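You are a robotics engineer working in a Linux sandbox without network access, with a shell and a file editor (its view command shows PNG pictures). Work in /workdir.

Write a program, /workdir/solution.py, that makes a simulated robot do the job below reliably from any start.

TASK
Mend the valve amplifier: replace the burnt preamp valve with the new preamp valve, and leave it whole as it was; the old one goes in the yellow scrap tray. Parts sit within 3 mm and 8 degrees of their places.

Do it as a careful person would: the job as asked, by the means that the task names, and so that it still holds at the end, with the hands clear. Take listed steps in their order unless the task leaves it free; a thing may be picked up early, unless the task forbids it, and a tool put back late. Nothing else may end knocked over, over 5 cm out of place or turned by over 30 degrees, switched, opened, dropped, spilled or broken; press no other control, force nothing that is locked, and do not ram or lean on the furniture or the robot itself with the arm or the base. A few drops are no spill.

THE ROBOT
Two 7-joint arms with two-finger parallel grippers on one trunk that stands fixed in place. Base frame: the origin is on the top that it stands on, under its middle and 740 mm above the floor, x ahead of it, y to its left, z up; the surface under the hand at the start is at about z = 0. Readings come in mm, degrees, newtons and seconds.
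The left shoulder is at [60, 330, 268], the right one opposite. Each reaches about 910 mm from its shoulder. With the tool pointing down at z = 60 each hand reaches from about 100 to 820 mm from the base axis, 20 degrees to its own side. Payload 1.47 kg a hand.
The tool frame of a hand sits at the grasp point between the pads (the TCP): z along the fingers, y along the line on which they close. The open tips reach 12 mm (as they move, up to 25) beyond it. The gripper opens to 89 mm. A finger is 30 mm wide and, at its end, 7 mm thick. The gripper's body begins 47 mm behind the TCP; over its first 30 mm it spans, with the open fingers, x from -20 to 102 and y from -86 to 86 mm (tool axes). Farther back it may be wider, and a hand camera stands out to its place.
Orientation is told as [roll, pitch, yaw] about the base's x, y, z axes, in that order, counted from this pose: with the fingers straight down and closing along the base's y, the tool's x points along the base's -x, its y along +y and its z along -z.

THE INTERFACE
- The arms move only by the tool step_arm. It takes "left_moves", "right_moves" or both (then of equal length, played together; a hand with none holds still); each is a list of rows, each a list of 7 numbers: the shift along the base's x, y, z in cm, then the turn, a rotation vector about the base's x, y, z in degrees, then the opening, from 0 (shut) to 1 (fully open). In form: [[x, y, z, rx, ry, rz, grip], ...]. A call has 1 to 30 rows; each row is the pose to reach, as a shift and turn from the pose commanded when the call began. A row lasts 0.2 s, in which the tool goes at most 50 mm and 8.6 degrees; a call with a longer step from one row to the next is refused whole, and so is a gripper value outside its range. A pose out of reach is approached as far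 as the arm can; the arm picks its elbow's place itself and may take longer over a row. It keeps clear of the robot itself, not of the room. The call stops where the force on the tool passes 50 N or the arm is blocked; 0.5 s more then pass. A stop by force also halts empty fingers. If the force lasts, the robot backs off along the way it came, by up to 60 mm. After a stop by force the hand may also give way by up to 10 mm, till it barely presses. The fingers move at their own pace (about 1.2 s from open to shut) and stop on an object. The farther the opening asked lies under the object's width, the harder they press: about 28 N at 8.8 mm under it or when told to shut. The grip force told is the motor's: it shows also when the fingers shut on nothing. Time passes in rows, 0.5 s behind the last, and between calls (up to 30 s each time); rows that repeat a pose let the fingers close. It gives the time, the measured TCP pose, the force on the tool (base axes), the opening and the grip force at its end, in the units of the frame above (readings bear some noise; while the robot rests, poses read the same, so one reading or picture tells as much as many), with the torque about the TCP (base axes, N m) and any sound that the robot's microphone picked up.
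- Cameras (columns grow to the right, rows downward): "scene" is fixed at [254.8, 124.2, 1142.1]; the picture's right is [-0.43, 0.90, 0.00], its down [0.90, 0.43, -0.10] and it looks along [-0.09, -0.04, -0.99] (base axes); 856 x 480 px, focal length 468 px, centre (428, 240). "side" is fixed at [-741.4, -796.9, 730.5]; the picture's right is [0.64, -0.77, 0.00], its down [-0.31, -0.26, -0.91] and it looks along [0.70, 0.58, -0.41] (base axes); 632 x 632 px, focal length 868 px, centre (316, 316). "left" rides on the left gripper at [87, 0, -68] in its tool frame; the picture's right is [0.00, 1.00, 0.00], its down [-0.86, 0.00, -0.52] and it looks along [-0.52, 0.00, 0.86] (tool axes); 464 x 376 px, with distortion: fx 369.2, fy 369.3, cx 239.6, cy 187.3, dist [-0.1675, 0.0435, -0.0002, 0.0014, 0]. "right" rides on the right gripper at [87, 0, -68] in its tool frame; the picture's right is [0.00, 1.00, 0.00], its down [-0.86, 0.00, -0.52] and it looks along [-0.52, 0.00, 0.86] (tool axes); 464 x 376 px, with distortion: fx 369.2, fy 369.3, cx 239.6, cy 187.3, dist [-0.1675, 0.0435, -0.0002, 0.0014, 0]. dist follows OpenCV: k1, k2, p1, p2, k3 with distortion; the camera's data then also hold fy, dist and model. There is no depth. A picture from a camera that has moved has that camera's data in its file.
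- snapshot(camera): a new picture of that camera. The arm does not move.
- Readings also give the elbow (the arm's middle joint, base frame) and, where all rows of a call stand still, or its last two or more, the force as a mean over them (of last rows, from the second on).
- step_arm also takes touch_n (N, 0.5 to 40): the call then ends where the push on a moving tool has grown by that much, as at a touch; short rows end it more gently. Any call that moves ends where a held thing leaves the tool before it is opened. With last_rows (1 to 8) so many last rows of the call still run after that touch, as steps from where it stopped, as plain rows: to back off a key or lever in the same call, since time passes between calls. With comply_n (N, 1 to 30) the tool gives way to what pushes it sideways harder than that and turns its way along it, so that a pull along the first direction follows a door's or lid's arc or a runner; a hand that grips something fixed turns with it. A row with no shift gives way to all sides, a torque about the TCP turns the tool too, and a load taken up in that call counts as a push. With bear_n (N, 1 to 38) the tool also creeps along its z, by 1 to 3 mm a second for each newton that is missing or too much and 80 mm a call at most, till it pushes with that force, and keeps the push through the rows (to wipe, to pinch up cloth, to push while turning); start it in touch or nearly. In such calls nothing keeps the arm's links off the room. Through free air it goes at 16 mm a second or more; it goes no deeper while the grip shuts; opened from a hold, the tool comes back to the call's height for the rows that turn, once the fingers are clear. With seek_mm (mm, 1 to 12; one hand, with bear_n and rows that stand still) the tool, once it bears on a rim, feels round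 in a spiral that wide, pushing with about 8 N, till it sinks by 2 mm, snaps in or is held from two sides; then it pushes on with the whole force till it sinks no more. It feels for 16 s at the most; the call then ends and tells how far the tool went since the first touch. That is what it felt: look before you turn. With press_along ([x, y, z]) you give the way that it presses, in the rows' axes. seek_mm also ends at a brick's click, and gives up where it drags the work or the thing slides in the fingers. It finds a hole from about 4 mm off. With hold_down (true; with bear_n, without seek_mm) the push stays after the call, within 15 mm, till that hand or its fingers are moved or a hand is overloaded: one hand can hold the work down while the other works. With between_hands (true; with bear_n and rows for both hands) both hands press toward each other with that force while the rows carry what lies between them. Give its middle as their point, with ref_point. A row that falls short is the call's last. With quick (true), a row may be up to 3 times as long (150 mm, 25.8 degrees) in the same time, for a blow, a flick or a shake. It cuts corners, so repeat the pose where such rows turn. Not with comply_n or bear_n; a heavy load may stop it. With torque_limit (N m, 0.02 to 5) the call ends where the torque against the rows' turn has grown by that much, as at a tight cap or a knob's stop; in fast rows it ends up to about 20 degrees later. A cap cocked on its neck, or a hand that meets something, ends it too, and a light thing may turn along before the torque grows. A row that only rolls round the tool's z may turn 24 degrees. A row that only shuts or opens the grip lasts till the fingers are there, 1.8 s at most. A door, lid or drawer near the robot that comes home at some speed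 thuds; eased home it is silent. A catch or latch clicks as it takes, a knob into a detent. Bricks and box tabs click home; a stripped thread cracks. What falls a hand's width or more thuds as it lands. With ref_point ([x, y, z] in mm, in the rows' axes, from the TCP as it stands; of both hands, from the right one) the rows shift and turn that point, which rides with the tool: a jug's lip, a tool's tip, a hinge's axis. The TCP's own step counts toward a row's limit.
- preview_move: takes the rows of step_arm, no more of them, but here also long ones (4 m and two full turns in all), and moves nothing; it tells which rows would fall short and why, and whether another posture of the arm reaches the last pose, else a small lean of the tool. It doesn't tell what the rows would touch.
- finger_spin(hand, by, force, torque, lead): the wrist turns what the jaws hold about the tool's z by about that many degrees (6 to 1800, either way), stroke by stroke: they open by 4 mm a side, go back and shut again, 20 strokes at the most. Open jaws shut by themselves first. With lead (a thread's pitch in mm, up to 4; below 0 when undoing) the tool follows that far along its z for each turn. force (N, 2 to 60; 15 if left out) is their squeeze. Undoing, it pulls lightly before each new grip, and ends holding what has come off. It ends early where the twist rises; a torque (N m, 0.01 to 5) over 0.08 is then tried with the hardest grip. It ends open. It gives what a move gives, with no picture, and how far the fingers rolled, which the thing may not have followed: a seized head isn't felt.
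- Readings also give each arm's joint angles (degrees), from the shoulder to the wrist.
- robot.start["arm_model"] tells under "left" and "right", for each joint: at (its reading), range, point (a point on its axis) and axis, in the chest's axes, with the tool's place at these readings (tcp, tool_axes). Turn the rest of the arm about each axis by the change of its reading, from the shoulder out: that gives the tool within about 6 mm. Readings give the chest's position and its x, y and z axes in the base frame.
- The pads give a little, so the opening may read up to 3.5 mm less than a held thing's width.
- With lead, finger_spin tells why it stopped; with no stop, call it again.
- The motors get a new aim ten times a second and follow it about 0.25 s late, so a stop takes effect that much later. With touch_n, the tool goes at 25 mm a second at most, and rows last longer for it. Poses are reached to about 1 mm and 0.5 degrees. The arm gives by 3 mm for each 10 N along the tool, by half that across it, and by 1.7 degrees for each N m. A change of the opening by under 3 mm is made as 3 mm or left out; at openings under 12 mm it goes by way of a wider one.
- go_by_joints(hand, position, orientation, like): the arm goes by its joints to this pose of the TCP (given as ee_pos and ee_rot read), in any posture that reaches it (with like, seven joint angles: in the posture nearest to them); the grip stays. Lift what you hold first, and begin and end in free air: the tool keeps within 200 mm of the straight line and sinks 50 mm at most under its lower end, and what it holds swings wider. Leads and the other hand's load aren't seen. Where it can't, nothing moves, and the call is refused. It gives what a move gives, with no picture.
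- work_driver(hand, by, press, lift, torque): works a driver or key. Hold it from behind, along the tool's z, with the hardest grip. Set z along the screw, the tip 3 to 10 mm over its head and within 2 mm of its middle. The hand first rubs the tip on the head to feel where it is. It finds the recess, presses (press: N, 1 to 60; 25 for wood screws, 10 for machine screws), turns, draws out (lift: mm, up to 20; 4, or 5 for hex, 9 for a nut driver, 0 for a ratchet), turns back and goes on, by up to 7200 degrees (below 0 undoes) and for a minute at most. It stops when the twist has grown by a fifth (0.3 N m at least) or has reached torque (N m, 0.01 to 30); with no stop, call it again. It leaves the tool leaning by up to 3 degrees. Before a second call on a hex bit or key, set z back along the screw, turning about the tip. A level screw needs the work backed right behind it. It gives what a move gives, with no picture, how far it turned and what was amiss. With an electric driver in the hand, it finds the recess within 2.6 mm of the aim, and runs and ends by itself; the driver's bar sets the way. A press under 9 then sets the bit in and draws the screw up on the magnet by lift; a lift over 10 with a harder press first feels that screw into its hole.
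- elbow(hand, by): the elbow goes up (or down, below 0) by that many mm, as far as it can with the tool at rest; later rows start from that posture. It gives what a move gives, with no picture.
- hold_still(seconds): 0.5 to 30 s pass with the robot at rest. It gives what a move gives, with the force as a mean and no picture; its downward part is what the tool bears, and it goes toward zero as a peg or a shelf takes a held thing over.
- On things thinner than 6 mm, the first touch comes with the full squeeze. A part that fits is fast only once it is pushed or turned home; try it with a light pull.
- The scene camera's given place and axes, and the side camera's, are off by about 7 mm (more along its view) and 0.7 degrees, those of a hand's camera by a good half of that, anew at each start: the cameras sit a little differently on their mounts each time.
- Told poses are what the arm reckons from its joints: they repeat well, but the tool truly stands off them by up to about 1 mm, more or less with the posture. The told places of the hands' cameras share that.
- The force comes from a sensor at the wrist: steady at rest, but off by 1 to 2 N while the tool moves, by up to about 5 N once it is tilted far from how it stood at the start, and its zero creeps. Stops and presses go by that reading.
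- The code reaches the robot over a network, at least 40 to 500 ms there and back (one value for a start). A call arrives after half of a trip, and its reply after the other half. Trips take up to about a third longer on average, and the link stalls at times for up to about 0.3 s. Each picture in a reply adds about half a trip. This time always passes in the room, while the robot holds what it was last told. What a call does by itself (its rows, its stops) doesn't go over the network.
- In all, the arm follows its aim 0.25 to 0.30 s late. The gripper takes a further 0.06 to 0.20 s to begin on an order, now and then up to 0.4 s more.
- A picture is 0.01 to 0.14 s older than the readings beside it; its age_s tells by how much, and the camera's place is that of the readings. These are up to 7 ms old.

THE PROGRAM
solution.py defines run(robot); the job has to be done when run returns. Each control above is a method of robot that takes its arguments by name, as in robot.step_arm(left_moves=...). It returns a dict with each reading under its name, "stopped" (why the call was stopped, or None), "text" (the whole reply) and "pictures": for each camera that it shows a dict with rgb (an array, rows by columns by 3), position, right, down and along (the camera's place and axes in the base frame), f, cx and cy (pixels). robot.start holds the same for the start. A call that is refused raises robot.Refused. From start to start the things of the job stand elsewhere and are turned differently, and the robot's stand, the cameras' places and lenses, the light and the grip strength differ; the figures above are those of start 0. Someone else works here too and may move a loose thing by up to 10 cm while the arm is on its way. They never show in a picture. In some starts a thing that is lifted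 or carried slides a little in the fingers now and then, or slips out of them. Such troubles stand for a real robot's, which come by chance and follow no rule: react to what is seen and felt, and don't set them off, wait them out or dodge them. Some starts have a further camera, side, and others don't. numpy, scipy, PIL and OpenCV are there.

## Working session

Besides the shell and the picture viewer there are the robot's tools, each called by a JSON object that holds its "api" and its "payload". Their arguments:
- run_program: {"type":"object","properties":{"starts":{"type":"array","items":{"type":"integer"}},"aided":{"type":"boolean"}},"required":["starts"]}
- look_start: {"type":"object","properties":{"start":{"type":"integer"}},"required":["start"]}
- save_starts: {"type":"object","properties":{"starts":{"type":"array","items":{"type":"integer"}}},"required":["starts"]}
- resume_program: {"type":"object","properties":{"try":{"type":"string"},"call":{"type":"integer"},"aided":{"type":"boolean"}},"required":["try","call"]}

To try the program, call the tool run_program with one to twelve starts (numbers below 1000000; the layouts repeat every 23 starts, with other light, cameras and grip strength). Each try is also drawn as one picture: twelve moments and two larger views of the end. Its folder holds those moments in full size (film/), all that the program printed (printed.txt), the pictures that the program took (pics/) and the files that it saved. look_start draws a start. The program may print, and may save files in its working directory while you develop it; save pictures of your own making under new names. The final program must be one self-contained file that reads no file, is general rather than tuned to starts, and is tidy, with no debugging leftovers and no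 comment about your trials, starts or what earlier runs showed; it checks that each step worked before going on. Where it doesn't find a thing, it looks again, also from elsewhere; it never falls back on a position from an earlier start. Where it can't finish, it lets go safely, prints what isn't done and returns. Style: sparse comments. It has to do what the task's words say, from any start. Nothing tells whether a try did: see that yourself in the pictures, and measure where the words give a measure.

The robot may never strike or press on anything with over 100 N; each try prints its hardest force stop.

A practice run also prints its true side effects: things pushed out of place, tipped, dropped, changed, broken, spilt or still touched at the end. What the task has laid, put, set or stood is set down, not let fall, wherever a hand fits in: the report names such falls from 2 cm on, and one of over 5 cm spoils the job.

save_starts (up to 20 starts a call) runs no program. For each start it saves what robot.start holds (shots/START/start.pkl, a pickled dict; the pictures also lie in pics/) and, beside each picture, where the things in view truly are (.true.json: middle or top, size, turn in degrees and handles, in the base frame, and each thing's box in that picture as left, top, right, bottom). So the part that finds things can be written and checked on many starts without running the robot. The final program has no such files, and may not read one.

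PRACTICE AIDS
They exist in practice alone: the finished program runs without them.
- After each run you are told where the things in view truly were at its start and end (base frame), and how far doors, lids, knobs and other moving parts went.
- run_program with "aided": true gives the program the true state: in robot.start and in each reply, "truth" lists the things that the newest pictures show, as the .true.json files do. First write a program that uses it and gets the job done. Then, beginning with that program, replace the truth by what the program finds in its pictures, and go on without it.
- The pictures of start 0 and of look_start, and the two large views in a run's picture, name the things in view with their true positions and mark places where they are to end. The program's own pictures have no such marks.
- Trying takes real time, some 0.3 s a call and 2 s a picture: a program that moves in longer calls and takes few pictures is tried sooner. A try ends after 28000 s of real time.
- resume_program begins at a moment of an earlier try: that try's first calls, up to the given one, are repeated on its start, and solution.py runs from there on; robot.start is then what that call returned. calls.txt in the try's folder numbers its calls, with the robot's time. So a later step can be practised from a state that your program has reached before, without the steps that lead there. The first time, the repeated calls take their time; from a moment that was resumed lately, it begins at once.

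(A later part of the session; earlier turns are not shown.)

{"api": "run_program", "payload": {"starts": [334,325,328,336,337,338], "aided": true}}

```text
start 334: the program ran to its end; ended at 711 s after 460 calls; force stops 0; side effects: none; picture: runs/053_start334/film.png
truly, at the start (base frame, mm): new preamp valve middle [143.0, -159.0, 27.0], turned 72.0 degrees; power valve middle [135.0, 20.0, 100.0], turned -90.0 degrees; rectifier valve middle [135.0, -36.0, 96.0], turned -90.0 degrees; valve shield middle [135.0, 76.0, 89.0], turned -90.0 degrees; valve cage middle [135.0, 20.0, 115.0], turned -90.0 degrees; yellow scrap tray top [265.0, -332.0, 4.0], turned 90.0 degrees; amplifier leaflet middle [447.0, 134.0, 133.0], turned -90.0 degrees; blue mini plug middle [374.0, -292.0, 5.0], turned 90.0 degrees; blue mini plug middle [374.0, -258.0, 5.0], turned 90.0 degrees; blue mini plug middle [374.0, -328.0, 5.0], turned 90.0 degrees; blue mini plug middle [374.0, -222.0, 5.0], turned 90.0 degrees; blue mini plug middle [374.0, -188.0, 5.0], turned 90.0 degrees; blue harness lead middle [449.0, -309.0, 2.0]; blue harness lead middle [449.0, -239.0, 2.0]; yellow scrap tray middle [265.0, -332.0, 13.0], turned -90.0 degrees; blue mini plug middle [374.0, -152.0, 5.0], turned 90.0 degrees
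truly, at the end (base frame, mm): new preamp valve middle [143.0, -159.0, 27.0], turned 72.0 degrees; power valve middle [135.0, 20.0, 100.0], turned -90.0 degrees; rectifier valve middle [135.0, -36.0, 96.0], turned -90.0 degrees; valve shield middle [107.0, 27.0, 73.0], turned -23.0 degrees; valve cage middle [294.0, 483.0, 55.0], turned -90.0 degrees; yellow scrap tray top [265.0, -332.0, 4.0], turned 90.0 degrees; red mini plug middle [374.0, 512.0, 5.0], turned 90.0 degrees; red mini plug middle [374.0, 548.0, 5.0], turned 90.0 degrees; red harness lead middle [449.0, 530.0, 2.0]; red mini plug middle [374.0, 651.0, 5.0], turned 90.0 degrees; red harness lead middle [449.0, 600.0, 2.0]; amplifier leaflet middle [447.0, 134.0, 133.0], turned -90.0 degrees
Trouble: the arm was stopped on its way.
Trouble: the fingers met something over the cage.
Trouble: the cage is out of reach.
Trouble: the cage is out of reach.
Trouble: the cage does not go onto its place.
Trouble: the arm was stopped on its way.
Trouble: the cage does not go onto its place.
Trouble: the cage does not go onto its place.
Trouble: the arm was stopped on its way.
Trouble: the cage does not go onto its place.
Not done: put the cage back.

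start 325: the program ran to its end; ended at 251 s after 132 calls; force stops 0; side effects: none; picture: runs/053_start325/film.png
truly, at the start (base frame, mm): new preamp valve middle [148.0, -101.0, 27.0], turned -39.0 degrees; power valve middle [135.0, 70.0, 100.0], turned -90.0 degrees; rectifier valve middle [135.0, 14.0, 96.0], turned -90.0 degrees; valve shield middle [135.0, 126.0, 89.0], turned -90.0 degrees; valve cage middle [135.0, 70.0, 115.0], turned -90.0 degrees; yellow scrap tray top [265.0, -282.0, 4.0], turned 90.0 degrees; amplifier leaflet middle [450.0, 165.0, 133.0], turned -97.0 degrees; valve amplifier middle [158.0, 70.0, 59.0], turned -90.0 degrees; blue mini plug middle [374.0, -102.0, 5.0], turned 90.0 degrees
truly, at the end (base frame, mm): new preamp valve middle [148.0, -101.0, 27.0], turned -39.0 degrees; power valve middle [135.0, 70.0, 100.0], turned -90.0 degrees; rectifier valve middle [135.0, 14.0, 96.0], turned -90.0 degrees; valve shield middle [135.0, 126.0, 89.0], turned -89.0 degrees; valve cage middle [135.0, 70.0, 115.0], turned -90.0 degrees; yellow scrap tray top [265.0, -282.0, 4.0], turned 90.0 degrees; valve amplifier middle [158.0, 70.0, 59.0], turned -90.0 degrees; spare valve board middle [92.0, -160.0, 11.0], turned -92.0 degrees; amplifier leaflet middle [450.0, 165.0, 133.0], turned -97.0 degrees
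Trouble: the arm was stopped on its way.
The amplifier is mended.

start 328: the program ran to its end; ended at 258 s after 136 calls; force stops 0; side effects: none; picture: runs/053_start328/film.png
truly, at the start (base frame, mm): new preamp valve middle [83.0, -166.0, 39.0], turned -61.0 degrees; power valve middle [135.0, 70.0, 100.0], turned -90.0 degrees; rectifier valve middle [135.0, 14.0, 96.0], turned -90.0 degrees; valve shield middle [135.0, 126.0, 89.0], turned -90.0 degrees; valve cage middle [135.0, 70.0, 115.0], turned -90.0 degrees; yellow scrap tray top [265.0, -282.0, 4.0], turned 90.0 degrees; amplifier leaflet middle [457.0, 176.0, 133.0], turned -93.0 degrees; blue mini plug middle [374.0, -138.0, 5.0], turned 90.0 degrees; blue mini plug middle [374.0, -102.0, 5.0], turned 90.0 degrees; valve amplifier middle [158.0, 70.0, 59.0], turned -90.0 degrees; blue mini plug middle [374.0, -172.0, 5.0], turned 90.0 degrees; blue mini plug middle [374.0, -208.0, 5.0], turned 90.0 degrees; blue harness lead middle [449.0, -120.0, 2.0]; blue harness lead middle [449.0, -190.0, 2.0]; blue mini plug middle [374.0, -242.0, 5.0], turned 90.0 degrees
truly, at the end (base frame, mm): new preamp valve middle [83.0, -166.0, 39.0], turned -61.0 degrees; power valve middle [134.0, 70.0, 100.0], turned -90.0 degrees; rectifier valve middle [135.0, 14.0, 96.0], turned -90.0 degrees; valve shield middle [135.0, 126.0, 89.0], turned -90.0 degrees; valve cage middle [135.0, 70.0, 115.0], turned -90.0 degrees; yellow scrap tray top [265.0, -282.0, 4.0], turned 90.0 degrees; valve amplifier middle [158.0, 70.0, 59.0], turned -90.0 degrees; spare valve board middle [110.0, -146.0, 11.0], turned -102.0 degrees; amplifier leaflet middle [457.0, 176.0, 133.0], turned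 -93.0 degrees; blue mini plug middle [374.0, -102.0, 5.0], turned 90.0 degrees; blue mini plug middle [374.0, -138.0, 5.0], turned 90.0 degrees
Trouble: the arm was stopped on its way.
The amplifier is mended.

start 336: the program ran to its end; ended at 214 s after 282 calls; force stops 0; side effects: none; picture: runs/053_start336/film.png
truly, at the start (base frame, mm): new preamp valve middle [117.0, -235.0, 39.0], turned 1.0 degrees; power valve middle [135.0, 20.0, 100.0], turned -90.0 degrees; rectifier valve middle [135.0, -36.0, 96.0], turned -90.0 degrees; valve shield middle [135.0, 76.0, 89.0], turned -90.0 degrees; valve cage middle [135.0, 20.0, 115.0], turned -90.0 degrees; yellow scrap tray top [265.0, -332.0, 4.0], turned 90.0 degrees; blue mini plug middle [374.0, -328.0, 5.0], turned 90.0 degrees; amplifier leaflet middle [447.0, 83.0, 133.0], turned -87.0 degrees; blue mini plug middle [374.0, -292.0, 5.0], turned 90.0 degrees; blue harness lead middle [449.0, -310.0, 2.0]; yellow scrap tray middle [265.0, -332.0, 13.0], turned -90.0 degrees; blue mini plug middle [374.0, -258.0, 5.0], turned 90.0 degrees; blue mini plug middle [374.0, -222.0, 5.0], turned 90.0 degrees; blue harness lead middle [449.0, -240.0, 2.0]; blue mini plug middle [374.0, -188.0, 5.0], turned 90.0 degrees; blue harness lead middle [449.0, -170.0, 2.0]
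truly, at the end (base frame, mm): new preamp valve middle [117.0, -235.0, 39.0], turned 1.0 degrees; power valve middle [135.0, 21.0, 100.0], turned -90.0 degrees; rectifier valve middle [135.0, -36.0, 96.0], turned -90.0 degrees; valve shield middle [135.0, 76.0, 89.0], turned -90.0 degrees; valve cage middle [-28.0, 173.0, 46.0], turned -163.0 degrees; yellow scrap tray top [265.0, -332.0, 4.0], turned 90.0 degrees; valve amplifier middle [158.0, 20.0, 59.0], turned -90.0 degrees
Trouble: the arm was stopped on its way.
Trouble: there is no place for the cage.
Trouble: there is no place for the cage.
Trouble: there is no place for the cage.
Trouble: there is no place for the cage.
Trouble: there is no place for the cage.
Trouble: there is no place for the cage.
Trouble: there is no place for the cage.
Not done: take the cage off, take the shield off, put the burnt valve in the scrap tray, fit the new valve, put the shield back, put the cage back.

start 337: the program ran to its end; ended at 324 s after 166 calls; force stops 0; side effects: none; picture: runs/053_start337/film.png
truly, at the start (base frame, mm): new preamp valve middle [104.0, -179.0, 39.0], turned -86.0 degrees; valve cage middle [135.0, 20.0, 115.0], turned -90.0 degrees; yellow scrap tray top [265.0, -332.0, 4.0], turned 90.0 degrees; amplifier leaflet middle [466.0, 103.0, 133.0], turned -92.0 degrees; blue mini plug middle [374.0, -328.0, 5.0], turned 90.0 degrees; blue mini plug middle [374.0, -292.0, 5.0], turned 90.0 degrees; yellow scrap tray middle [265.0, -332.0, 13.0], turned -90.0 degrees; blue mini plug middle [374.0, -258.0, 5.0], turned 90.0 degrees; blue mini plug middle [374.0, -222.0, 5.0], turned 90.0 degrees; blue harness lead middle [449.0, -309.0, 2.0]; blue mini plug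 middle [374.0, -188.0, 5.0], turned 90.0 degrees; valve amplifier middle [158.0, 20.0, 59.0], turned -90.0 degrees; blue harness lead middle [449.0, -239.0, 2.0]; blue mini plug middle [374.0, -152.0, 5.0], turned 90.0 degrees; blue harness lead middle [449.0, -169.0, 2.0]; spare valve board middle [109.0, -214.0, 11.0], turned -80.0 degrees
truly, at the end (base frame, mm): new preamp valve middle [104.0, -179.0, 39.0], turned -86.0 degrees; valve cage middle [135.0, 20.0, 115.0], turned -90.0 degrees; yellow scrap tray top [265.0, -332.0, 4.0], turned 90.0 degrees; valve amplifier middle [158.0, 20.0, 59.0], turned -90.0 degrees; spare valve board middle [109.0, -214.0, 11.0], turned -80.0 degrees; amplifier leaflet middle [466.0, 103.0, 133.0], turned -92.0 degrees; blue mini plug middle [374.0, -152.0, 5.0], turned 90.0 degrees; blue mini plug middle [374.0, -188.0, 5.0], turned 90.0 degrees
Trouble: the arm was stopped on its way.
The amplifier is mended.

start 338: the program ran to its end; ended at 256 s after 132 calls; force stops 0; side effects: am cage is still touched; picture: runs/053_start338/film.png
truly, at the start (base frame, mm): new preamp valve middle [156.0, -268.0, 27.0], turned -16.0 degrees; power valve middle [135.0, 20.0, 100.0], turned -90.0 degrees; rectifier valve middle [135.0, -36.0, 96.0], turned -90.0 degrees; valve shield middle [135.0, 76.0, 89.0], turned -90.0 degrees; valve cage middle [135.0, 20.0, 115.0], turned -90.0 degrees; yellow scrap tray top [265.0, -332.0, 4.0], turned 90.0 degrees; amplifier leaflet middle [456.0, 192.0, 133.0], turned -95.0 degrees; valve amplifier middle [158.0, 20.0, 59.0], turned -90.0 degrees; blue mini plug middle [374.0, -152.0, 5.0], turned 90.0 degrees; blue harness lead middle [449.0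, -170.0, 2.0]; blue mini plug middle [374.0, -188.0, 5.0], turned 90.0 degrees
truly, at the end (base frame, mm): new preamp valve middle [156.0, -268.0, 27.0], turned -16.0 degrees; power valve middle [135.0, 20.0, 100.0], turned -90.0 degrees; rectifier valve middle [135.0, -36.0, 96.0], turned -90.0 degrees; valve shield middle [135.0, 76.0, 89.0], turned -90.0 degrees; valve cage middle [135.0, 190.0, 118.0], turned -68.0 degrees; yellow scrap tray top [265.0, -332.0, 4.0], turned 90.0 degrees; amplifier leaflet middle [456.0, 192.0, 133.0], turned -95.0 degrees; valve amplifier middle [158.0, 20.0, 59.0], turned -90.0 degrees
Trouble: the arm was stopped on its way.
Trouble: the cage is out of reach.
Trouble: the cage is out of reach.
Trouble: the cage is out of reach.
Trouble: the cage is out of reach.
Trouble: the cage is out of reach.
Not done: take the cage off, take the shield off, put the burnt valve in the scrap tray, fit the new valve, put the shield back, put the cage back.
```

```bash
cd /workdir/runs; for s in 334 336 338; do echo == $s; grep -E "TROUBLE|found|grasp|DROP" 053_start$s/log.txt | cut -c1-200; done
```

```text
== 334
grasp 0.0 30 [134.94  19.99 176.  ] [ 0.   -0.   90.04] 42.0
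DROP cage [177.0, 143.6, 270.2]
TROUBLE the arm was stopped on its way | T [130.0, 175.0, 104.0] -86.0 77
found [132.25 170.46 108.64] [-0.97  0.1   0.24] 1.52 | T [130.0, 174.0, 104.0] -87.0 78
found [131.53 171.87 107.99] [-0.96  0.13  0.23] 1.19 | T [129.0, 179.0, 87.0] -96.0 93
grasp 548.76 22 [185.22 269.22  50.55] [-39.49 -15.27 -89.27] 42.0
TROUBLE the fingers met something over the cage | T [130.0, 181.0, 86.0] -100.0 95
found [131.18 180.23  86.  ] [-0.99  0.11 -0.09] 1.52 | T [131.0, 181.0, 86.0] -100.0 95
found [131.09 181.15  85.4 ] [-0.99  0.12 -0.08] 1.51 | T [131.0, 182.0, 85.0] -101.0 95
TROUBLE the cage is out of reach | T [131.0, 182.0, 85.0] -101.0 95
found [130.37 181.75  86.27] [-0.99  0.11 -0.12] 1.53 | T [132.0, 182.0, 85.0] -101.0 95
found [130.37 181.39  86.16] [-0.99  0.12 -0.11] 1.5 | T [132.0, 182.0, 85.0] -101.0 95
TROUBLE the cage is out of reach | T [132.0, 182.0, 85.0] -101.0 95
found [131.35 181.43  85.5 ] [-0.99  0.13 -0.09] 1.5 | T [132.0, 182.0, 85.0] -101.0 95
found [131.21 181.44  85.63] [-0.99  0.13 -0.09] 1.5 | T [132.0, 183.0, 85.0] -101.0 95
grasp 672.66 12 [201.33 274.1   39.2 ] [-29.09 -33.43 -94.98] 42.0
found [250.32 577.58  33.56] [-0.98  0.21  0.01] 1.83 | T [251.0, 577.0, 33.0] -101.0 90
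found [249.91 577.48  33.43] [-0.98  0.2  -0.  ] 1.85 | T [251.0, 577.0, 33.0] -101.0 90
grasp 100.18 68 [189.21 589.8   37.15] [-85.29   8.8  147.01] 42.0
grasp 0.01 30 [248.37 578.6  116.  ] [-0.    0.   78.46] 42.0
TROUBLE the cage does not go onto its place | T [132.0, 19.0, 139.0] -90.0 2
grasp 0.0 30 [293.82 483.23 118.  ] [ 0.   -0.   90.04] 42.0
TROUBLE the arm was stopped on its way | T [236.0, 311.0, 55.0] -89.0 0
grasp 0.37 30 [235.48 310.33 116.  ] [-0.    0.   91.37] 42.0
TROUBLE the cage does not go onto its place | T [137.0, 21.0, 140.0] -90.0 1
grasp 0.0 30 [293.48 482.45 116.  ] [ 0.   -0.   90.04] 42.0
TROUBLE the cage does not go onto its place | T [134.0, 17.0, 140.0] -89.0 1
grasp 0.0 30 [293.41 482.35 118.  ] [ 0.   -0.   90.04] 42.0
grasp 0.28 30 [293.41 482.18 116.  ] [-0.    0.   89.62] 42.0
TROUBLE the arm was stopped on its way | T [223.0, 276.0, 55.0] -90.0 0
grasp 0.34 30 [222.88 275.38 116.  ] [-0.    0.   89.57] 42.0
TROUBLE the cage does not go onto its place | T [133.0, 19.0, 140.0] -90.0 1
== 336
grasp 0.0 30 [135.25  19.36 176.  ] [ 0.   -0.   90.08] 42.0
DROP cage [177.2, 142.5, 270.5]
TROUBLE the arm was stopped on its way | T [-29.0, 173.0, 46.0] -162.0 141
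found [ 22.3  150.22  85.89] [-0.35 -0.56 -0.75] 0.58 | T [-29.0, 173.0, 46.0] -162.0 141
found [ 60.76 180.84 102.99] [-0.63 -0.7   0.33] 0.44 | T [-29.0, 173.0, 46.0] -162.0 141
found [-28.25 173.2   45.74] [ 0.18 -0.58 -0.79] 1.25 | T [-29.0, 173.0, 46.0] -162.0 141
found [-28.75 172.82  46.23] [ 0.19 -0.59 -0.78] 1.45 | T [-29.0, 173.0, 46.0] -162.0 141
grasp 530.5 20 [-31.26 179.18 106.05] [-35.03 -25.44  23.29] 42.0
TROUBLE there is no place for the cage | T [-28.0, 173.0, 146.0] -163.0 141
TROUBLE there is no place for the cage | T [-28.0, 174.0, 199.0] -163.0 141
TROUBLE there is no place for the cage | T [-28.0, 173.0, 201.0] -163.0 141
TROUBLE there is no place for the cage | T [-28.0, 173.0, 201.0] -163.0 141
TROUBLE there is no place for the cage | T [-28.0, 173.0, 201.0] -163.0 141
TROUBLE there is no place for the cage | T [-28.0, 173.0, 201.0] -163.0 141
TROUBLE there is no place for the cage | T [-28.0, 173.0, 201.0] -163.0 141
== 338
grasp 0.0 30 [135.05  19.37 176.  ] [ 0.   -0.   90.05] 42.0
DROP cage [176.8, 143.1, 271.3]
TROUBLE the arm was stopped on its way | T [135.0, 190.0, 118.0] -68.0 45
found [136.17 192.3  109.87] [-0.26  0.66  0.71] 1.44 | T [135.0, 190.0, 118.0] -68.0 45
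found [135.4  191.34 111.85] [-0.24  0.66  0.71] 1.46 | T [135.0, 190.0, 118.0] -68.0 45
TROUBLE the cage is out of reach | T [135.0, 190.0, 118.0] -68.0 45
found [136.16 190.12 111.21] [-0.25  0.64  0.73] 1.45 | T [135.0, 190.0, 118.0] -68.0 45
found [135.89 190.35 111.4 ] [-0.24  0.66  0.71] 1.45 | T [135.0, 190.0, 118.0] -68.0 45
TROUBLE the cage is out of reach | T [135.0, 190.0, 118.0] -68.0 45
found [136.54 190.12 112.18] [-0.26  0.64  0.72] 1.45 | T [135.0, 190.0, 118.0] -68.0 45
found [135.53 191.   111.69] [-0.25  0.65  0.71] 1.45 | T [135.0, 190.0, 118.0] -68.0 45
TROUBLE the cage is out of reach | T [135.0, 190.0, 118.0] -68.0 45
found [136.32 190.19 111.49] [-0.25  0.64  0.72] 1.47 | T [135.0, 190.0, 118.0] -68.0 45
found [135.61 190.68 111.67] [-0.25  0.65  0.72] 1.47 | T [135.0, 190.0, 118.0] -68.0 45
TROUBLE the cage is out of reach | T [135.0, 190.0, 118.0] -68.0 45
found [135.51 190.16 112.22] [-0.24  0.65  0.72] 1.48 | T [135.0, 190.0, 118.0] -68.0 45
found [135.62 191.02 112.03] [-0.25  0.66  0.71] 1.46 | T [135.0, 190.0, 118.0] -68.0 45
TROUBLE the cage is out of reach | T [135.0, 190.0, 118.0] -68.0 45
```

View /workdir/runs/053_start336/film.png

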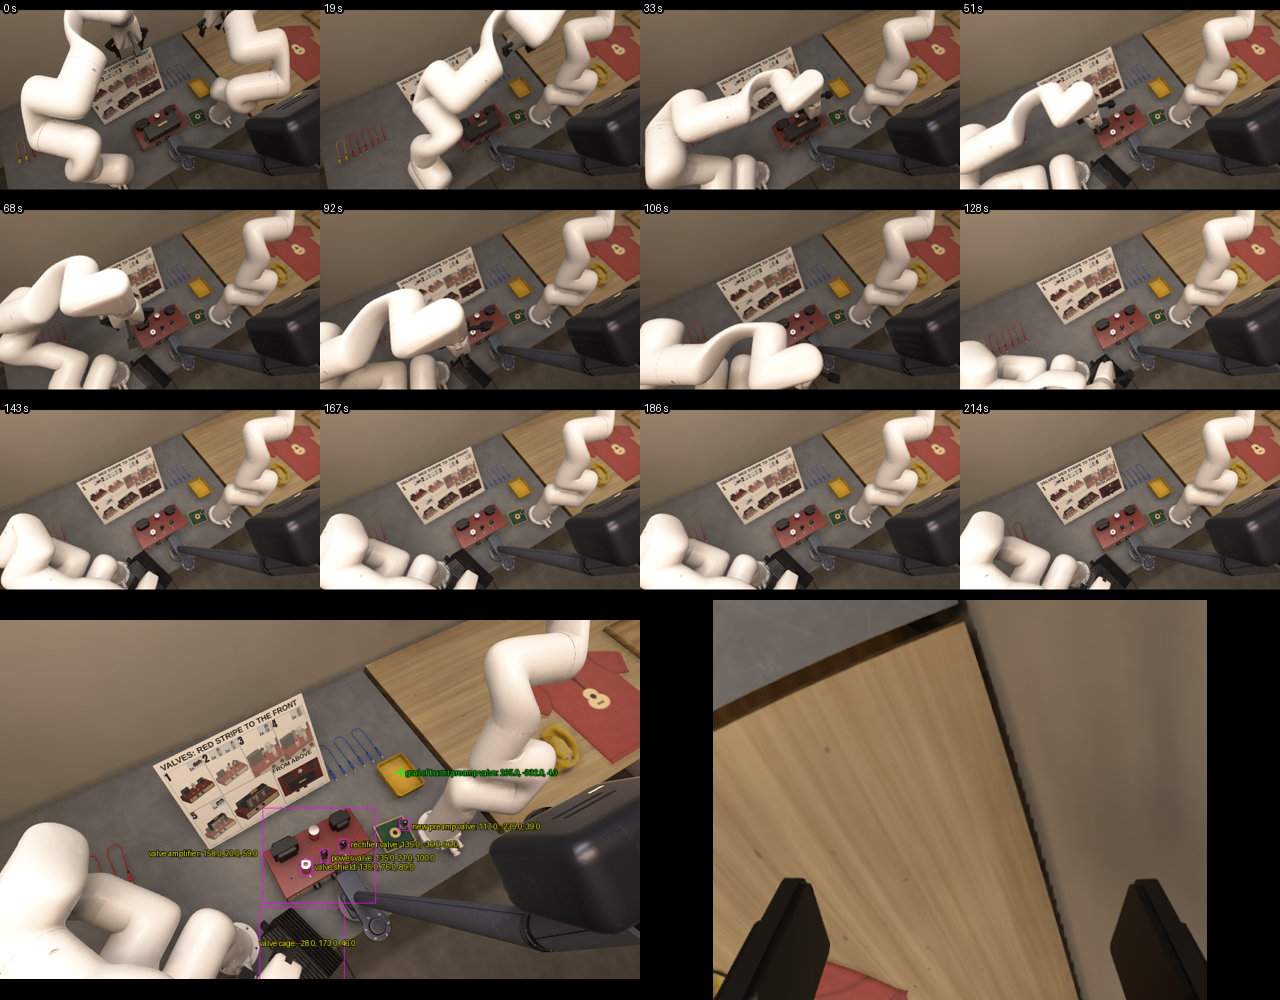

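View /workdir/runs/053_start334/film.png

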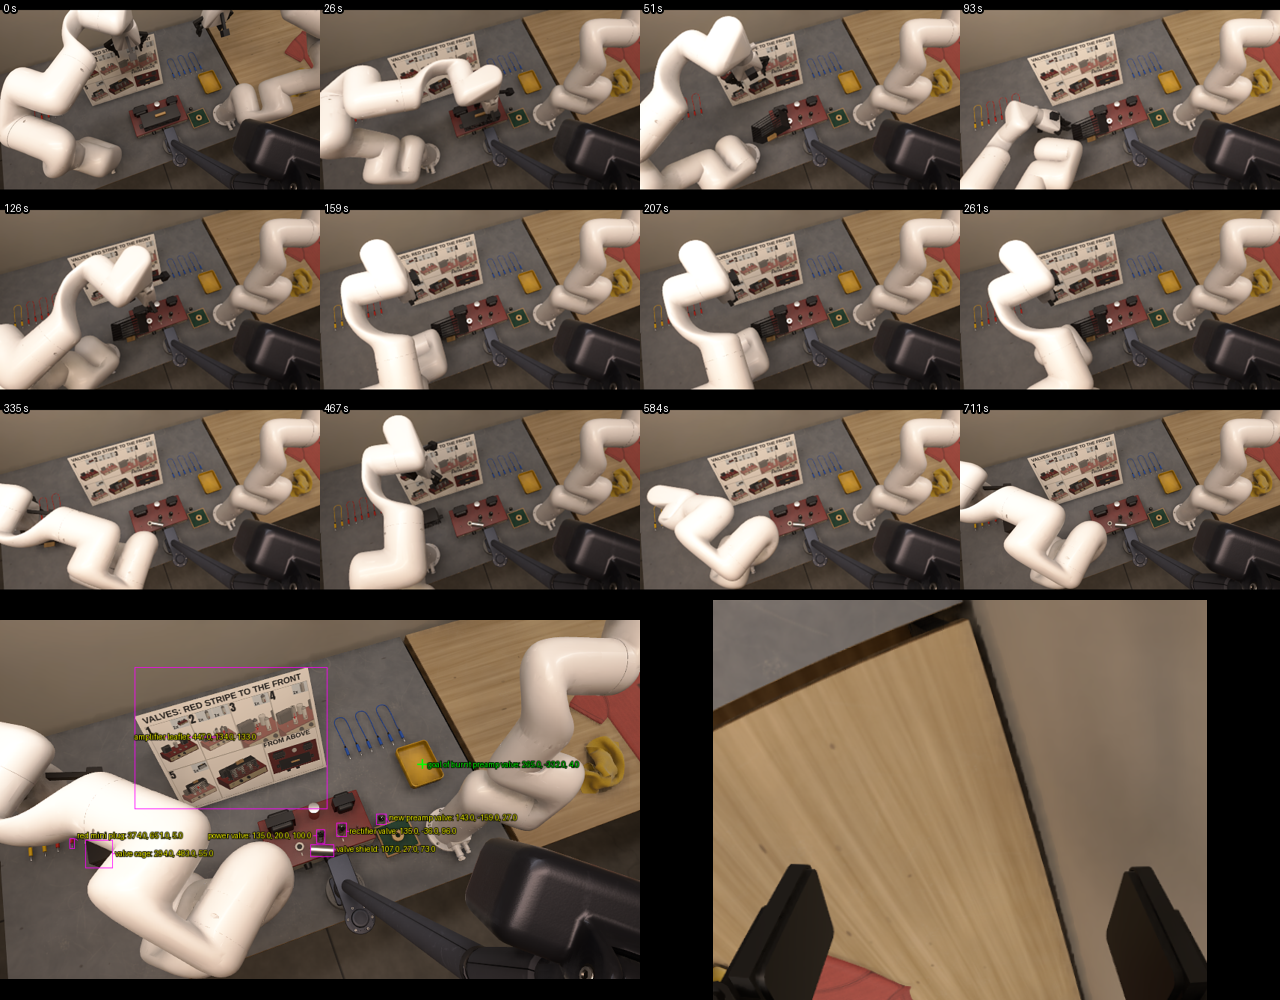

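```bash
cd /workdir/runs/053_start334; ls pics | head -60; sed -n 1,90p log.txt | cut -c1-170
```

```text
000_left.json
000_left.png
000_right.json
000_right.png
000_scene.json
000_scene.png
000_side.json
000_side.png
006_left.json
006_left.png
009_left.json
009_left.png
011_left.json
011_left.png
015_left.json
015_left.png
018_left.json
018_left.png
022_left.json
022_left.png
027_left.json
027_left.png
032_left.json
032_left.png
043_left.json
043_left.png
046_left.json
046_left.png
050_left.json
050_left.png
054_left.json
054_left.png
058_left.json
058_left.png
063_left.json
063_left.png
068_left.json
068_left.png
078_left.json
078_left.png
082_left.json
082_left.png
085_left.json
085_left.png
089_left.json
089_left.png
093_left.json
093_left.png
098_left.json
098_left.png
154_left.json
154_left.png
159_left.json
159_left.png
162_left.json
162_left.png
166_left.json
166_left.png
169_left.json
169_left.png
PLAN [122.43345094909401]
1 go_b r t 2.1 [606.8, -378.3, 326.4] [9.5, 29.7, -91.5] F [-0.5, -0.9, 1.3] M [0.02, -0.04, -0.01] w 88.7 J [99, -32, -97, 95, -2, 69, -88]  
2 go_b r t 4.0 [611.2, -517.0, 408.1] [15.2, 2.1, -108.0] F [0.5, 0.7, -0.2] M [-0.1, 0.06, -0.03] w 88.7 J [141, -10, -157, 80, -2, 75, -88]  
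3 step l t 5.0 [384.9, 71.3, 400.2] [0.0, 0.0, 0.1] F [0.0, 0.0, -0.1] M [0.0, -0.01, 0.0] w 88.7 J [36, -10, 1, 99, 0, 90, -141]  
4 go_b l t 7.9 [279.6, 469.8, 456.6] [0.2, 20.2, -179.6] F [0.1, 0.3, 0.5] M [-0.04, 0.05, -0.03] w 88.7 J [-35, -49, -4, 123, 9, 90, -37]  
5 snap survey
6 go_b l t 10.6 [279.3, 99.5, 455.9] [-0.1, 19.9, 180.0] F [0.3, 0.1, -0.2] M [0.0, 0.03, -0.01] w 88.7 J [50, -36, 5, 115, -13, 88, 54]  
7 snap survey
8 go_b l t 12.7 [259.5, -200.3, 455.7] [0.0, 19.8, -179.8] F [0.0, -0.1, -0.4] M [0.01, -0.03, -0.01] w 88.7 J [79, 21, -2, 54, -18, 99, 73]  
9 snap survey
refit amplifier 3 [-9.19  2.75 -0.    0.    0.    1.93] 0.64
refit amplifier 3 [ 0.82  5.03  0.   -0.    0.    2.  ] 0.28
amp 0.56237495 [135.33  18.78  -0.  ] 0.64
tray 0.9575232 [ 264. -333.    0.] -2.0
board 0.7017797 [  90. -189.    0.]
11 step l t 18.6 [143.3, 40.0, 265.8] [0.3, -0.1, -104.9] F [0.1, 0.1, -0.2] M [-0.01, 0.01, 0.0] w 88.7 J [74, -35, 0, 142, 0, 72, 149]  
12 snap cage_round
14 step l t 22.0 [157.2, 15.7, 265.7] [-0.2, -0.1, 179.9] F [0.3, 0.4, -0.3] M [-0.07, 0.05, 0.0] w 88.7 J [91, -30, -15, 137, -8, 72, 80]  
15 snap cage_round
17 step l t 25.6 [132.5, -3.6, 265.9] [0.0, -0.2, 90.0] F [0.1, 0.4, 0.1] M [-0.06, 0.02, 0.0] w 88.7 J [112, -30, -28, 135, -14, 72, 1]  
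18 snap cage_round
align [-0.39  1.21  0.11  0.13 -0.06  0.08] [134.94  19.99  -0.  ] 0.69
refit amplifier 3 [-9.57  0.89 -0.    0.    0.    1.91] 0.63 | T [135.0, 20.0, 115.0] -90.0 0
refit amplifier 3 [ 0.43  3.16 -0.    0.    0.    1.99] 0.29 | T [135.0, 20.0, 115.0] -90.0 0
amp 0.56186223 [134.94  19.92  -0.  ] 0.63
tray 0.9591261 [ 264. -333.    0.] -2.0
board 0.6934343 [  87. -186.    0.]
19 step l t 29.3 [132.7, -3.5, 266.0] [0.0, -0.2, 90.1] F [0.1, 0.3, 0.0] M [-0.04, 0.01, -0.01] w 29.9 J [112, -30, -28, 135, -14, 72, 1]  
21 step l t 30.8 [134.8, 20.2, 218.1] [0.0, -0.2, 90.1] F [0.2, 0.3, 0.2] M [-0.05, 0.03, 0.0] w 29.9 J [110, -34, -30, 145, -17, 66, 2]  
grasp 0.0 30 [134.94  19.99 176.  ] [ 0.   -0.   90.04] 42.0
22 snap cage_over
refit cage 1 [ 0.24  0.15 -0.   -0.    0.    0.13] 0.9 | T [135.0, 20.0, 115.0] -90.0 0
23 step l t 31.9 [134.8, 20.3, 218.0] [0.0, -0.2, 90.1] F [0.3, 0.4, 0.3] M [-0.06, 0.05, 0.0] w 29.9 J [110, -34, -30, 145, -17, 66, 2]  
24 step l t 34.6 [135.2, 20.4, 175.7] [0.0, -0.2, 90.1] F [0.3, 0.1, 0.1] M [-0.01, 0.03, -0.01] w 29.9 J [109, -30, -31, 150, -18, 58, 1] {'touch_n': 4} 
25 step l t 36.0 [135.0, 20.4, 175.7] [0.1, -0.2, 90.1] F [-0.8, 0.1, 0.2] M [-0.02, 0.06, 0.04] w 12.1 J [109, -30, -31, 150, -18, 58, 1]  
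26 snap cage_grip
refit cage 1 [-0.03 -0.07  0.    0.    0.    0.18] 0.5 | T [135.0, 20.0, 115.0] -90.0 0
27 step l t 40.3 [135.1, 19.7, 276.1] [0.0, -0.2, 90.1] F [0.1, 0.1, -3.4] M [-0.01, 0.01, -0.02] w 12.1 J [110, -35, -27, 137, -16, 76, 2]  ['heard: pop']
29 step l t 42.4 [178.0, 143.2, 270.4] [0.1, 0.3, 90.0] F [0.2, 0.3, -0.1] M [-0.03, 0.02, -0.01] w 23.6 J [99, -62, -26, 149, -23, 89, -3]  ['heard: pop']
30 step l t 43.8 [177.0, 143.6, 270.2] [0.1, 0.2, 90.1] F [0.2, 0.1, 0.1] M [-0.01, 0.03, 0.0] w 0.0 J [99, -62, -26, 149, -23, 89, -3]  
DROP cage [177.0, 143.6, 270.2]
TROUBLE the arm was stopped on its way | T [130.0, 175.0, 104.0] -86.0 77
31 step l t 44.6 [177.0, 143.6, 270.2] [0.1, 0.2, 90.1] F [0.2, 0.1, 0.1] M [0.0, 0.03, 0.0] w 0.0 J [99, -62, -26, 149, -23, 89, -3]  
32 step l t 46.6 [176.9, 143.3, 270.6] [0.1, 0.1, 90.1] F [0.1, 0.2, 0.0] M [-0.04, 0.01, -0.01] w 88.4 J [99, -62, -26, 149, -22, 89, -3]  
34 step l t 50.5 [276.7, 167.4, 368.0] [0.0, -0.2, -165.0] F [-0.4, 0.2, 0.0] M [-0.03, -0.06, 0.0] w 88.4 J [67, -42, -18, 127, -12, 93, 67]  
35 snap cage_far
37 step l t 55.2 [149.1, 45.4, 368.0] [-0.1, 0.0, 74.9] F [-0.2, 0.3, 0.1] M [-0.04, -0.03, -0.01] w 88.4 J [109, -38, -23, 124, -14, 92, -15]  
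38 snap cage_far
40 step l t 58.7 [131.4, 157.7, 393.5] [0.1, 0.2, -15.1] F [-0.2, 0.0, 0.0] M [0.0, -0.05, -0.01] w 88.4 J [133, -66, -23, 127, -22, 115, -81]  
41 snap cage_far
handle 0 0.52599955 [ 87. 177.   0.]
refit cage 3 [ 2.21  0.11  0.    0.   -0.   -1.42] 0.18 | T [130.0, 174.0, 104.0] -87.0 78
handle 60.0 0.29589233 [ 90. 156.   0.]
refit cage 3 [-1.88  7.5   0.   -0.    0.    0.34] 0.1 | T [130.0, 174.0, 104.0] -87.0 78
found [132.25 170.46 108.64] [-0.97  0.1   0.24] 1.52 | T [130.0, 174.0, 104.0] -87.0 78
43 step l t 65.8 [6.9, 153.4, 386.7] [0.2, 0.1, -49.8] F [0.3, 0.1, 0.4] M [-0.01, 0.04, -0.01] w 88.4 J [149, -59, -17, 130, -15, 107, -94]  
44 snap cage_near
46 step l t 71.3 [156.7, 70.7, 386.8] [0.1, -0.1, 104.9] F [-0.2, 0.0, 0.0] M [-0.01, -0.04, -0.01] w 88.4 J [96, -39, -16, 123, -10, 95, 7]  ['heard: snap']
47 snap cage_near
49 step l t 77.0 [233.5, 239.5, 386.0] [0.0, -0.2, -92.5] F [0.0, 0.1, -0.2] M [-0.02, -0.02, -0.01] w 88.4 J [36, -52, -4, 130, -3, 101, 120]  
50 step l t 78.0 [237.1, 247.9, 386.1] [0.0, -0.1, -85.2] F [-0.1, 0.6, -0.1] M [-0.08, -0.02, -0.01] w 88.4 J [33, -52, -4, 130, -3, 101, 125]  
51 snap cage_near
handle 0 0.47997794 [ 87. 177.   0.]
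refit cage 6 [ 3.19 -0.16 -0.   -0.    0.    3.28] 0.15 | T [129.0, 179.0, 87.0] -96.0 93
handle 60.0 0.2757693 [-45. 207.   0.]
refit cage 6 [-7.77 -4.07 -0.   -0.    0.   -3.43] 0.04 | T [129.0, 179.0, 87.0] -96.0 93
found [131.53 171.87 107.99] [-0.96  0.13  0.23] 1.19 | T [129.0, 179.0, 87.0] -96.0 93
52 step l t 87.8 [237.1, 247.9, 386.1] [0.0, -0.1, -85.3] F [-0.1, 0.6, -0.2] M [-0.09, -0.03, -0.01] w 21.9 J [33, -52, -4, 130, -3, 101, 125]  
54 step l t 90.7 [195.6, 292.6, 84.1] [-16.4, -34.6, -87.9] F [0.4, 0.5, -0.4] M [-0.1, 0.05, -0.02] w 21.9 J [24, -53, -64, 174, -20, 68, 85]  
grasp 548.76 22 [185.22 269.22  50.55] [-39.49 -15.27 -89.27] 42.0
55 snap cage_over
56 step l t 91.8 [197.0, 293.5, 84.2] [-16.4, -34.5, -87.9] F [0.4, 0.5, -0.5] M [-0.1, 0.06, -0.02] w 21.9 J [24, -53, -64, 174, -20, 67, 85]  
57 step l t 93.3 [195.0, 288.2, 76.1] [-16.4, -34.5, -87.9] F [0.5, 0.6, -0.5] M [-0.12, 0.07, -0.03] w 21.9 J [25, -52, -65, 175, -20, 65, 84] {'touch_n': 4} ["stopped i
TROUBLE the fingers met something over the cage | T [130.0, 181.0, 86.0] -100.0 95
58 step l t 96.1 [194.2, 287.3, 177.0] [-16.3, -34.4, -88.0] F [0.6, 0.7, -0.8] M [-0.15, 0.1, -0.04] w 21.9 J [22, -68, -47, 167, -7, 86, 95]  
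59 step l t 97.9 [194.4, 287.2, 176.6] [-16.5, -34.6, -87.9] F [1.6, 0.5, -1.6] M [-0.19, 0.11, -0.01] w 88.1 J [22, -67, -47, 167, -7, 86, 94]  
60 elbo l t 99.3 [194.3, 287.2, 176.7] [-16.5, -34.6, -88.0] F [0.5, 0.6, -0.4] M [-0.1, 0.07, -0.04] w 88.4 J [-8, -50, -16, 167, 14, 88, 66] {'by': 120} ['left hand out
62 step l t 102.1 [213.1, 273.8, 366.8] [0.1, -0.2, -70.0] F [0.4, 0.0, 0.3] M [0.0, 0.05, 0.0] w 88.4 J [-9, -62, 11, 136, 10, 105, 109]  
63 snap cage_far
65 step l t 107.6 [202.1, 98.3, 367.8] [-0.1, -0.3, 134.9] F [0.1, 0.3, 0.2] M [-0.04, 0.0, -0.02] w 88.4 J [44, -39, 8, 127, 5, 92, 6]  
66 snap cage_far
68 step l t 112.1 [32.8, 148.4, 367.8] [-0.2, -0.2, 15.1] F [0.2, 0.1, -0.3] M [0.0, 0.01, -0.01] w 88.4 J [89, -56, 4, 135, 3, 100, -72]  
69 snap cage_far
handle 0 0.46734473 [ 87. 189.   0.]
refit cage 3 [-0.12  1.19 -0.   -0.    0.    1.69] 0.17 | T [131.0, 181.0, 86.0] -100.0 95
handle 60.0 0.21064593 [249. 126.   0.]
refit cage 3 [  4.32  -9.74  -0.     0.    -0.   -11.08] 0.11 | T [131.0, 181.0, 86.0] -100.0 95
found [131.18 180.23  86.  ] [-0.99  0.11 -0.09] 1.52 | T [131.0, 181.0, 86.0] -100.0 95
71 step l t 120.0 [5.9, 163.7, 363.4] [-0.1, 0.1, -49.9] F [0.2, 0.1, 0.1] M [-0.02, 0.02, -0.01] w 88.4 J [114, -58, -2, 136, -2, 101, -117]  
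72 snap cage_near
```

```bash
cd /workdir/runs/053_start336; awk '/grasp 530/{f=1} f' log.txt | head -30 | cut -c1-330; grep -n "preview" calls.txt | sed -n 30,50p | cut -c1-250; cd /workdir/dev; sed -n '/^class Arm/,$p' p1_core.py
```

```text
grasp 530.5 20 [-31.26 179.18 106.05] [-35.03 -25.44  23.29] 42.0
77 snap cage_over
78 step l t 131.9 [-39.0, 204.7, 139.4] [-40.4, -15.8, 30.7] F [-0.2, 0.4, -0.1] M [-0.05, -0.02, -0.01] w 20.1 J [135, -53, 45, 172, -2, 74, 5]  
79 step l t 134.5 [-31.6, 179.4, 106.7] [-40.4, -15.8, 30.7] F [-0.3, 0.5, 0.1] M [-0.04, -0.01, -0.04] w 20.1 J [135, -41, 37, 175, -14, 63, 14] {'touch_n': 4} 
80 step l t 135.9 [-31.5, 179.5, 106.4] [-40.4, -15.8, 30.5] F [0.2, 0.8, -0.1] M [-0.02, 0.02, -0.01] w 1.9 J [136, -42, 37, 175, -14, 63, 14]  
81 step l t 140.3 [-31.5, 179.5, 206.9] [-40.4, -15.8, 30.5] F [-0.2, 0.2, -3.4] M [-0.03, -0.03, -0.01] w 1.9 J [138, -57, 29, 166, -15, 83, 0]  
82 preview left hand would fall short: row 3, 4, 5, 6, 7, 8, 9, 10, 11, 12, 13, 14, 15, 16, 17, 18, 19, 20, 21, 22, 23 (row 3: the 
83 preview left hand would fall short: row 4, 5, 6, 7, 8, 9, 10, 11, 12, 13, 14, 15, 16, 17, 18, 19, 20, 21, 22, 23 (row 4: the arm
84 preview left hand would fall short: row 3, 4, 5, 6, 7, 8, 9, 10, 11, 12, 13, 14, 15, 16, 17, 18, 19, 20, 21, 22, 23 (row 3: the 
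85 preview left hand would fall short: row 4, 5, 6, 7, 8, 9, 10, 11, 12, 13, 14, 15, 16, 17, 18, 19, 20, 21, 22, 23, 24, 25 (row 4:
86 preview left hand would fall short: row 3, 4, 5, 6, 7, 8, 9, 10, 11, 12, 13, 14, 15, 16, 17, 18, 19, 20, 21, 22, 23, 24, 25 (row
87 preview left hand would fall short: row 3, 4, 5, 6, 7, 8, 9, 10, 11, 12, 13, 14, 15, 16, 17, 18, 19, 20, 21, 22, 23, 24, 25 (row
88 preview left hand would fall short: row 4, 5, 6, 7, 8, 9, 10, 11, 12, 13, 14, 15, 16, 17, 18, 19, 20, 21, 22, 23, 24, 25 (row 4:
89 preview left hand would fall short: row 3, 4, 5, 6, 7, 8, 9, 10, 11, 12, 13, 14, 15, 16, 17, 18, 19, 20, 21, 22, 23, 24, 25 (row
90 preview left hand would fall short: row 3, 4, 5, 6, 7, 8, 9, 10, 11, 12, 13, 14, 15, 16, 17, 18, 19, 20, 21, 22, 23, 24, 25 (row
91 preview left hand would fall short: row 3, 4, 5, 6, 7, 8, 9, 10, 11, 12, 13, 14, 15, 16, 17, 18, 19, 20, 21, 22 (row 3: the arm 
92 preview left hand would fall short: row 4, 5, 6, 7, 8, 9, 10, 11, 12, 13, 14, 15, 16, 17, 18, 19, 20, 21, 22 (row 4: the arm wou
93 preview left hand would fall short: row 3, 4, 5, 6, 7, 8, 9, 10, 11, 12, 13, 14, 15, 16, 17, 18, 19, 20, 21, 22 (row 3: the arm 
94 preview left hand would fall short: row 2, 3, 4, 5, 6, 7, 8, 9, 10, 11, 12, 13, 14, 15, 16 (row 2: the arm would meet the robot'
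95 preview left hand would fall short: row 3, 4, 5, 6, 7, 8, 9, 10, 11, 12, 13, 14, 15, 16 (row 3: the arm would meet the robot's b
96 preview left hand would fall short: row 2, 3, 4, 5, 6, 7, 8, 9, 10, 11, 12, 13, 14, 15, 16 (row 2: the arm would meet the robot'
97 preview left hand would fall short: row 2, 3, 4, 5, 6, 7, 8, 9, 10, 11, 12, 13, 14, 15, 16, 17, 18, 19, 20, 21, 22, 23, 24, 25, 
98 preview left hand would fall short: row 4, 5, 6, 7, 8, 9, 10, 11, 12, 13, 14, 15, 16, 17, 18, 19, 20, 21, 22, 23, 24, 25, 26, 27
99 preview left hand would fall short: row 3, 4, 5, 6, 7, 8, 9, 10, 11, 12, 13, 14, 15, 16, 17, 18, 19, 20, 21, 22, 23, 24, 25, 26,
100 preview left hand would fall short: row 3, 4, 5, 6, 7, 8, 9, 10, 11, 12, 13, 14, 15, 16, 17, 18, 19, 20, 21, 22, 23, 24, 25, 26 
101 preview left hand would fall short: row 4, 5, 6, 7, 8, 9, 10, 11, 12, 13, 14, 15, 16, 17, 18, 19, 20, 21, 22, 23, 24, 25, 26 (ro
102 preview left hand would fall short: row 3, 4, 5, 6, 7, 8, 9, 10, 11, 12, 13, 14, 15, 16, 17, 18, 19, 20, 21, 22, 23, 24, 25, 26 
103 preview left hand would fall short: row 3, 4, 5, 6, 7, 8, 9, 10, 11, 12, 13, 14, 15, 16, 17, 18, 19, 20, 21, 22, 23, 24, 25 (row
104 preview left hand would fall short: row 4, 5, 6, 7, 8, 9, 10, 11, 12, 13, 14, 15, 16, 17, 18, 19, 20, 21, 22, 23, 24, 25 (row 4:
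105 preview left hand would fall short: row 3, 4, 5, 6, 7, 8, 9, 10, 11, 12, 13, 14, 15, 16, 17, 18, 19, 20, 21, 22, 23, 24, 25 (row
90:90 142.7 s preview_move
91:91 143.3 s preview_move
92:92 143.4 s preview_move
93:93 143.5 s preview_move
94:94 144.2 s preview_move
95:95 144.3 s preview_move
96:96 144.4 s preview_move
97:97 145.1 s preview_move
98:98 145.2 s preview_move
99:99 145.3 s preview_move
100:100 145.9 s preview_move
101:101 146.0 s preview_move
102:102 146.1 s preview_move
103:103 146.7 s preview_move
104:104 146.8 s preview_move
105:105 146.9 s preview_move
106:106 147.5 s preview_move
107:107 147.6 s preview_move
108:108 147.7 s preview_move
110:110 150.1 s preview_move
111:111 150.2 s preview_move
class Arm:
    def __init__(self, robot, side):
        self.robot, self.side = robot, side
        start = robot.start
        model, chest = start['arm_model'][side], np.array(start['chest position'])
        self.at, self.limits = np.array(model['at']), np.array(model['range'])
        self.points, self.axes = np.array(model['point']) + chest, unit(np.array(model['axis']))
        self.tcp = np.array(model['tcp']) + chest
        self.tool_axes = Rotation.from_matrix(np.array(model['tool_axes']).T).as_matrix()
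        self.shoulder = self.points[0]
        self.grip, self.snaps = OPEN, 0
        self.read(start)
        self.p, self.T = self.pos, self.rot

    def read(self, reply):
        get = lambda key: np.array(reply[f'{self.side}_{key}'], float)
        self.pos, self.rot = get('ee_pos'), tool(*get('ee_rot')[::-1])
        self.width, self.joints = float(get('grip_width')), get('joint angles')
        self.text, self.stopped = reply['text'], reply.get('stopped')
        self.snaps += 'snap' in self.text

    def forward(self, q):
        M, t, points, axes = np.eye(3), np.zeros(3), [], []
        for point, axis, angle in zip(self.points, self.axes, q - self.at):
            points.append(M @ point + t)
            axes.append(M @ axis)
            Q = spin(axis * angle)
            t, M = t + M @ (point - Q @ point), M @ Q
        return M @ self.tcp + t, M @ self.tool_axes, np.array(points), np.array(axes)

    def wrist_angle(self, p, T):
        return wrap(swing_twist(T)[1] - 180 - bearing(p - self.shoulder))

    def may_reach(self, p, T, wrist_range):
        """A quick test of a pose against the length of the arm and the turn of its wrist."""
        x, y, z = (p - self.shoulder) @ T
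        return np.hypot(z - 247, np.hypot(x, y) - 76) < 645 and abs(self.wrist_angle(p, T)) < wrist_range

    def forearm(self, p, T):
        """Points under and beside the wrist and the forearm, with the elbow up."""
        wrist = flange = p - 247 * T[:, 2]
        for _ in range(3):
            span, back = np.linalg.norm(self.shoulder - wrist), unit(self.shoulder - wrist)
            along = np.clip((span ** 2 + 351 ** 2 - 298 ** 2) / (2 * span), -351, 351)
            rise = along * back + np.sqrt(351 ** 2 - along ** 2) * unit(UP - back[2] * back)
            wrist = flange + 76 * unit(rise - rise @ T[:, 2] * T[:, 2] + 1e-6)
        skin = np.array([[0, 0, -70], *product((-55, 55), (-55, 55), [-40])])
        return (np.r_[[flange], line(wrist, wrist + .7 * rise, 8)][:, None] + skin).reshape(-1, 3)

    def posture(self, p, T):
        """Elbow-up joint angles for a pose, or None."""
        sign = self.axes[0, 2]
        q = np.array([sign * bearing(p - self.shoulder), -20, 0, 130, 0, 90, -sign * self.wrist_angle(p, T)])
        for i in range(45):
            x, M, points, axes = self.forward(q)
            error = np.r_[(p - x) / 300, cv2.Rodrigues(T @ M.T)[0].ravel()]
            J = np.r_[np.cross(axes, x - points).T / 300, axes.T]
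            inverse = J.T @ np.linalg.inv(J @ J.T + 1e-4 * np.eye(6))
            relax = -np.radians(q) * [0, 0, .5, 0, .15, 0, 0] * (i < 35)
            dq = inverse @ error + (np.eye(7) - inverse @ J) @ relax
            dq *= min(1, .3 / max(abs(dq).max(), 1e-9))
            q = np.clip(q + np.degrees(dq), self.limits[:, 0] + 3, self.limits[:, 1] - 3)
        return q if np.linalg.norm(error) < 2e-3 else None

    def twist_to(self, p, T):
        """The turn to a pose that keeps the wrist inside its range, or brings it back there."""
        now = self.joints[6] + wrap(self.wrist_angle(self.p, self.T) - self.joints[6])
        return self.wrist_angle(p, T) - now + wrap(bearing(p - self.shoulder) - bearing(self.p - self.shoulder))

    def path(self, p0, T0, p, T, step, turn, twist=None):
        (s0, w0), (s1, w1) = swing_twist(T0), swing_twist(T)
        twist = wrap(w1 - w0) if twist is None else twist
        n = int(max(np.linalg.norm(p - p0) / step, np.hypot(twist, np.linalg.norm(s1 - s0)) / turn)) + 1
        return [(p0 + (p - p0) * k, spin(s0 + (s1 - s0) * k) @ tool(w0 + twist * k)) for k in np.arange(1, n + 1) / n]

    def rows(self, poses):
        rows, last = [], np.zeros(3)
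        for p, T in poses:
            turn = rotvec(T @ self.T.T)
            same = turn + np.array([[0], [-360], [360]]) * unit((turn if np.linalg.norm(turn) > 3 else last) + 1e-9)
            last = same[np.linalg.norm(same - last, axis=1).argmin()]
            rows.append([*map(float, np.r_[(p - self.p) / 10, last.clip(-399, 399)]), self.grip / OPEN])
        return rows

    def play(self, poses, **options):
        reply = self.robot.step_arm(**{f'{self.side}_moves': self.rows(poses)}, **options)
        self.read(reply)
        done = not self.stopped and 'out of reach' not in self.text
        p, T = poses[-1]
        self.p = p if np.linalg.norm(self.pos - p) < .8 else self.pos
        self.T = T if np.linalg.norm(rotvec(T @ self.rot.T)) < 1 else self.rot
        return done

    def follow(self, poses, **options):
        return all(self.play(poses[i:i + 22], **options) for i in range(0, len(poses), 22))

    def move(self, p=None, T=None, grip=None, step=25, rest=0, **options):
        self.grip = self.grip if grip is None else float(grip)
        poses = self.path(self.p, self.T, self.p if p is None else p, self.T if T is None else T, step, 7.5)
        return self.follow(poses + poses[-1:] * rest, **options)

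    def reaches(self, poses):
        poses = poses[::-1 - len(poses) // 30][::-1]
        try:
            reply = self.robot.preview_move(**{f'{self.side}_moves': self.rows(poses)})
        except self.robot.Refused:
            return False
        return 'every row is in reach' in reply['text']

    def raise_elbow(self):
        if abs(self.joints[2]) > 35:
            try:
                self.read(self.robot.elbow(hand=self.side, by=120))
            except self.robot.Refused:
                pass

    def by_joints(self, p, T, q):
        angles = Rotation.from_matrix(T @ DOWN).as_euler('xyz', degrees=True)
        try:
            reply = self.robot.go_by_joints(hand=self.side, position=[*map(float, p)],
                                            orientation=[*map(float, angles)], like=[*map(float, q)])
        except self.robot.Refused:
            return False
        self.read(reply)
        done = not self.stopped and np.linalg.norm(self.pos - p) < 5
        self.p, self.T = (np.array(p, float), T) if done else (self.pos, self.rot)
        return done
```

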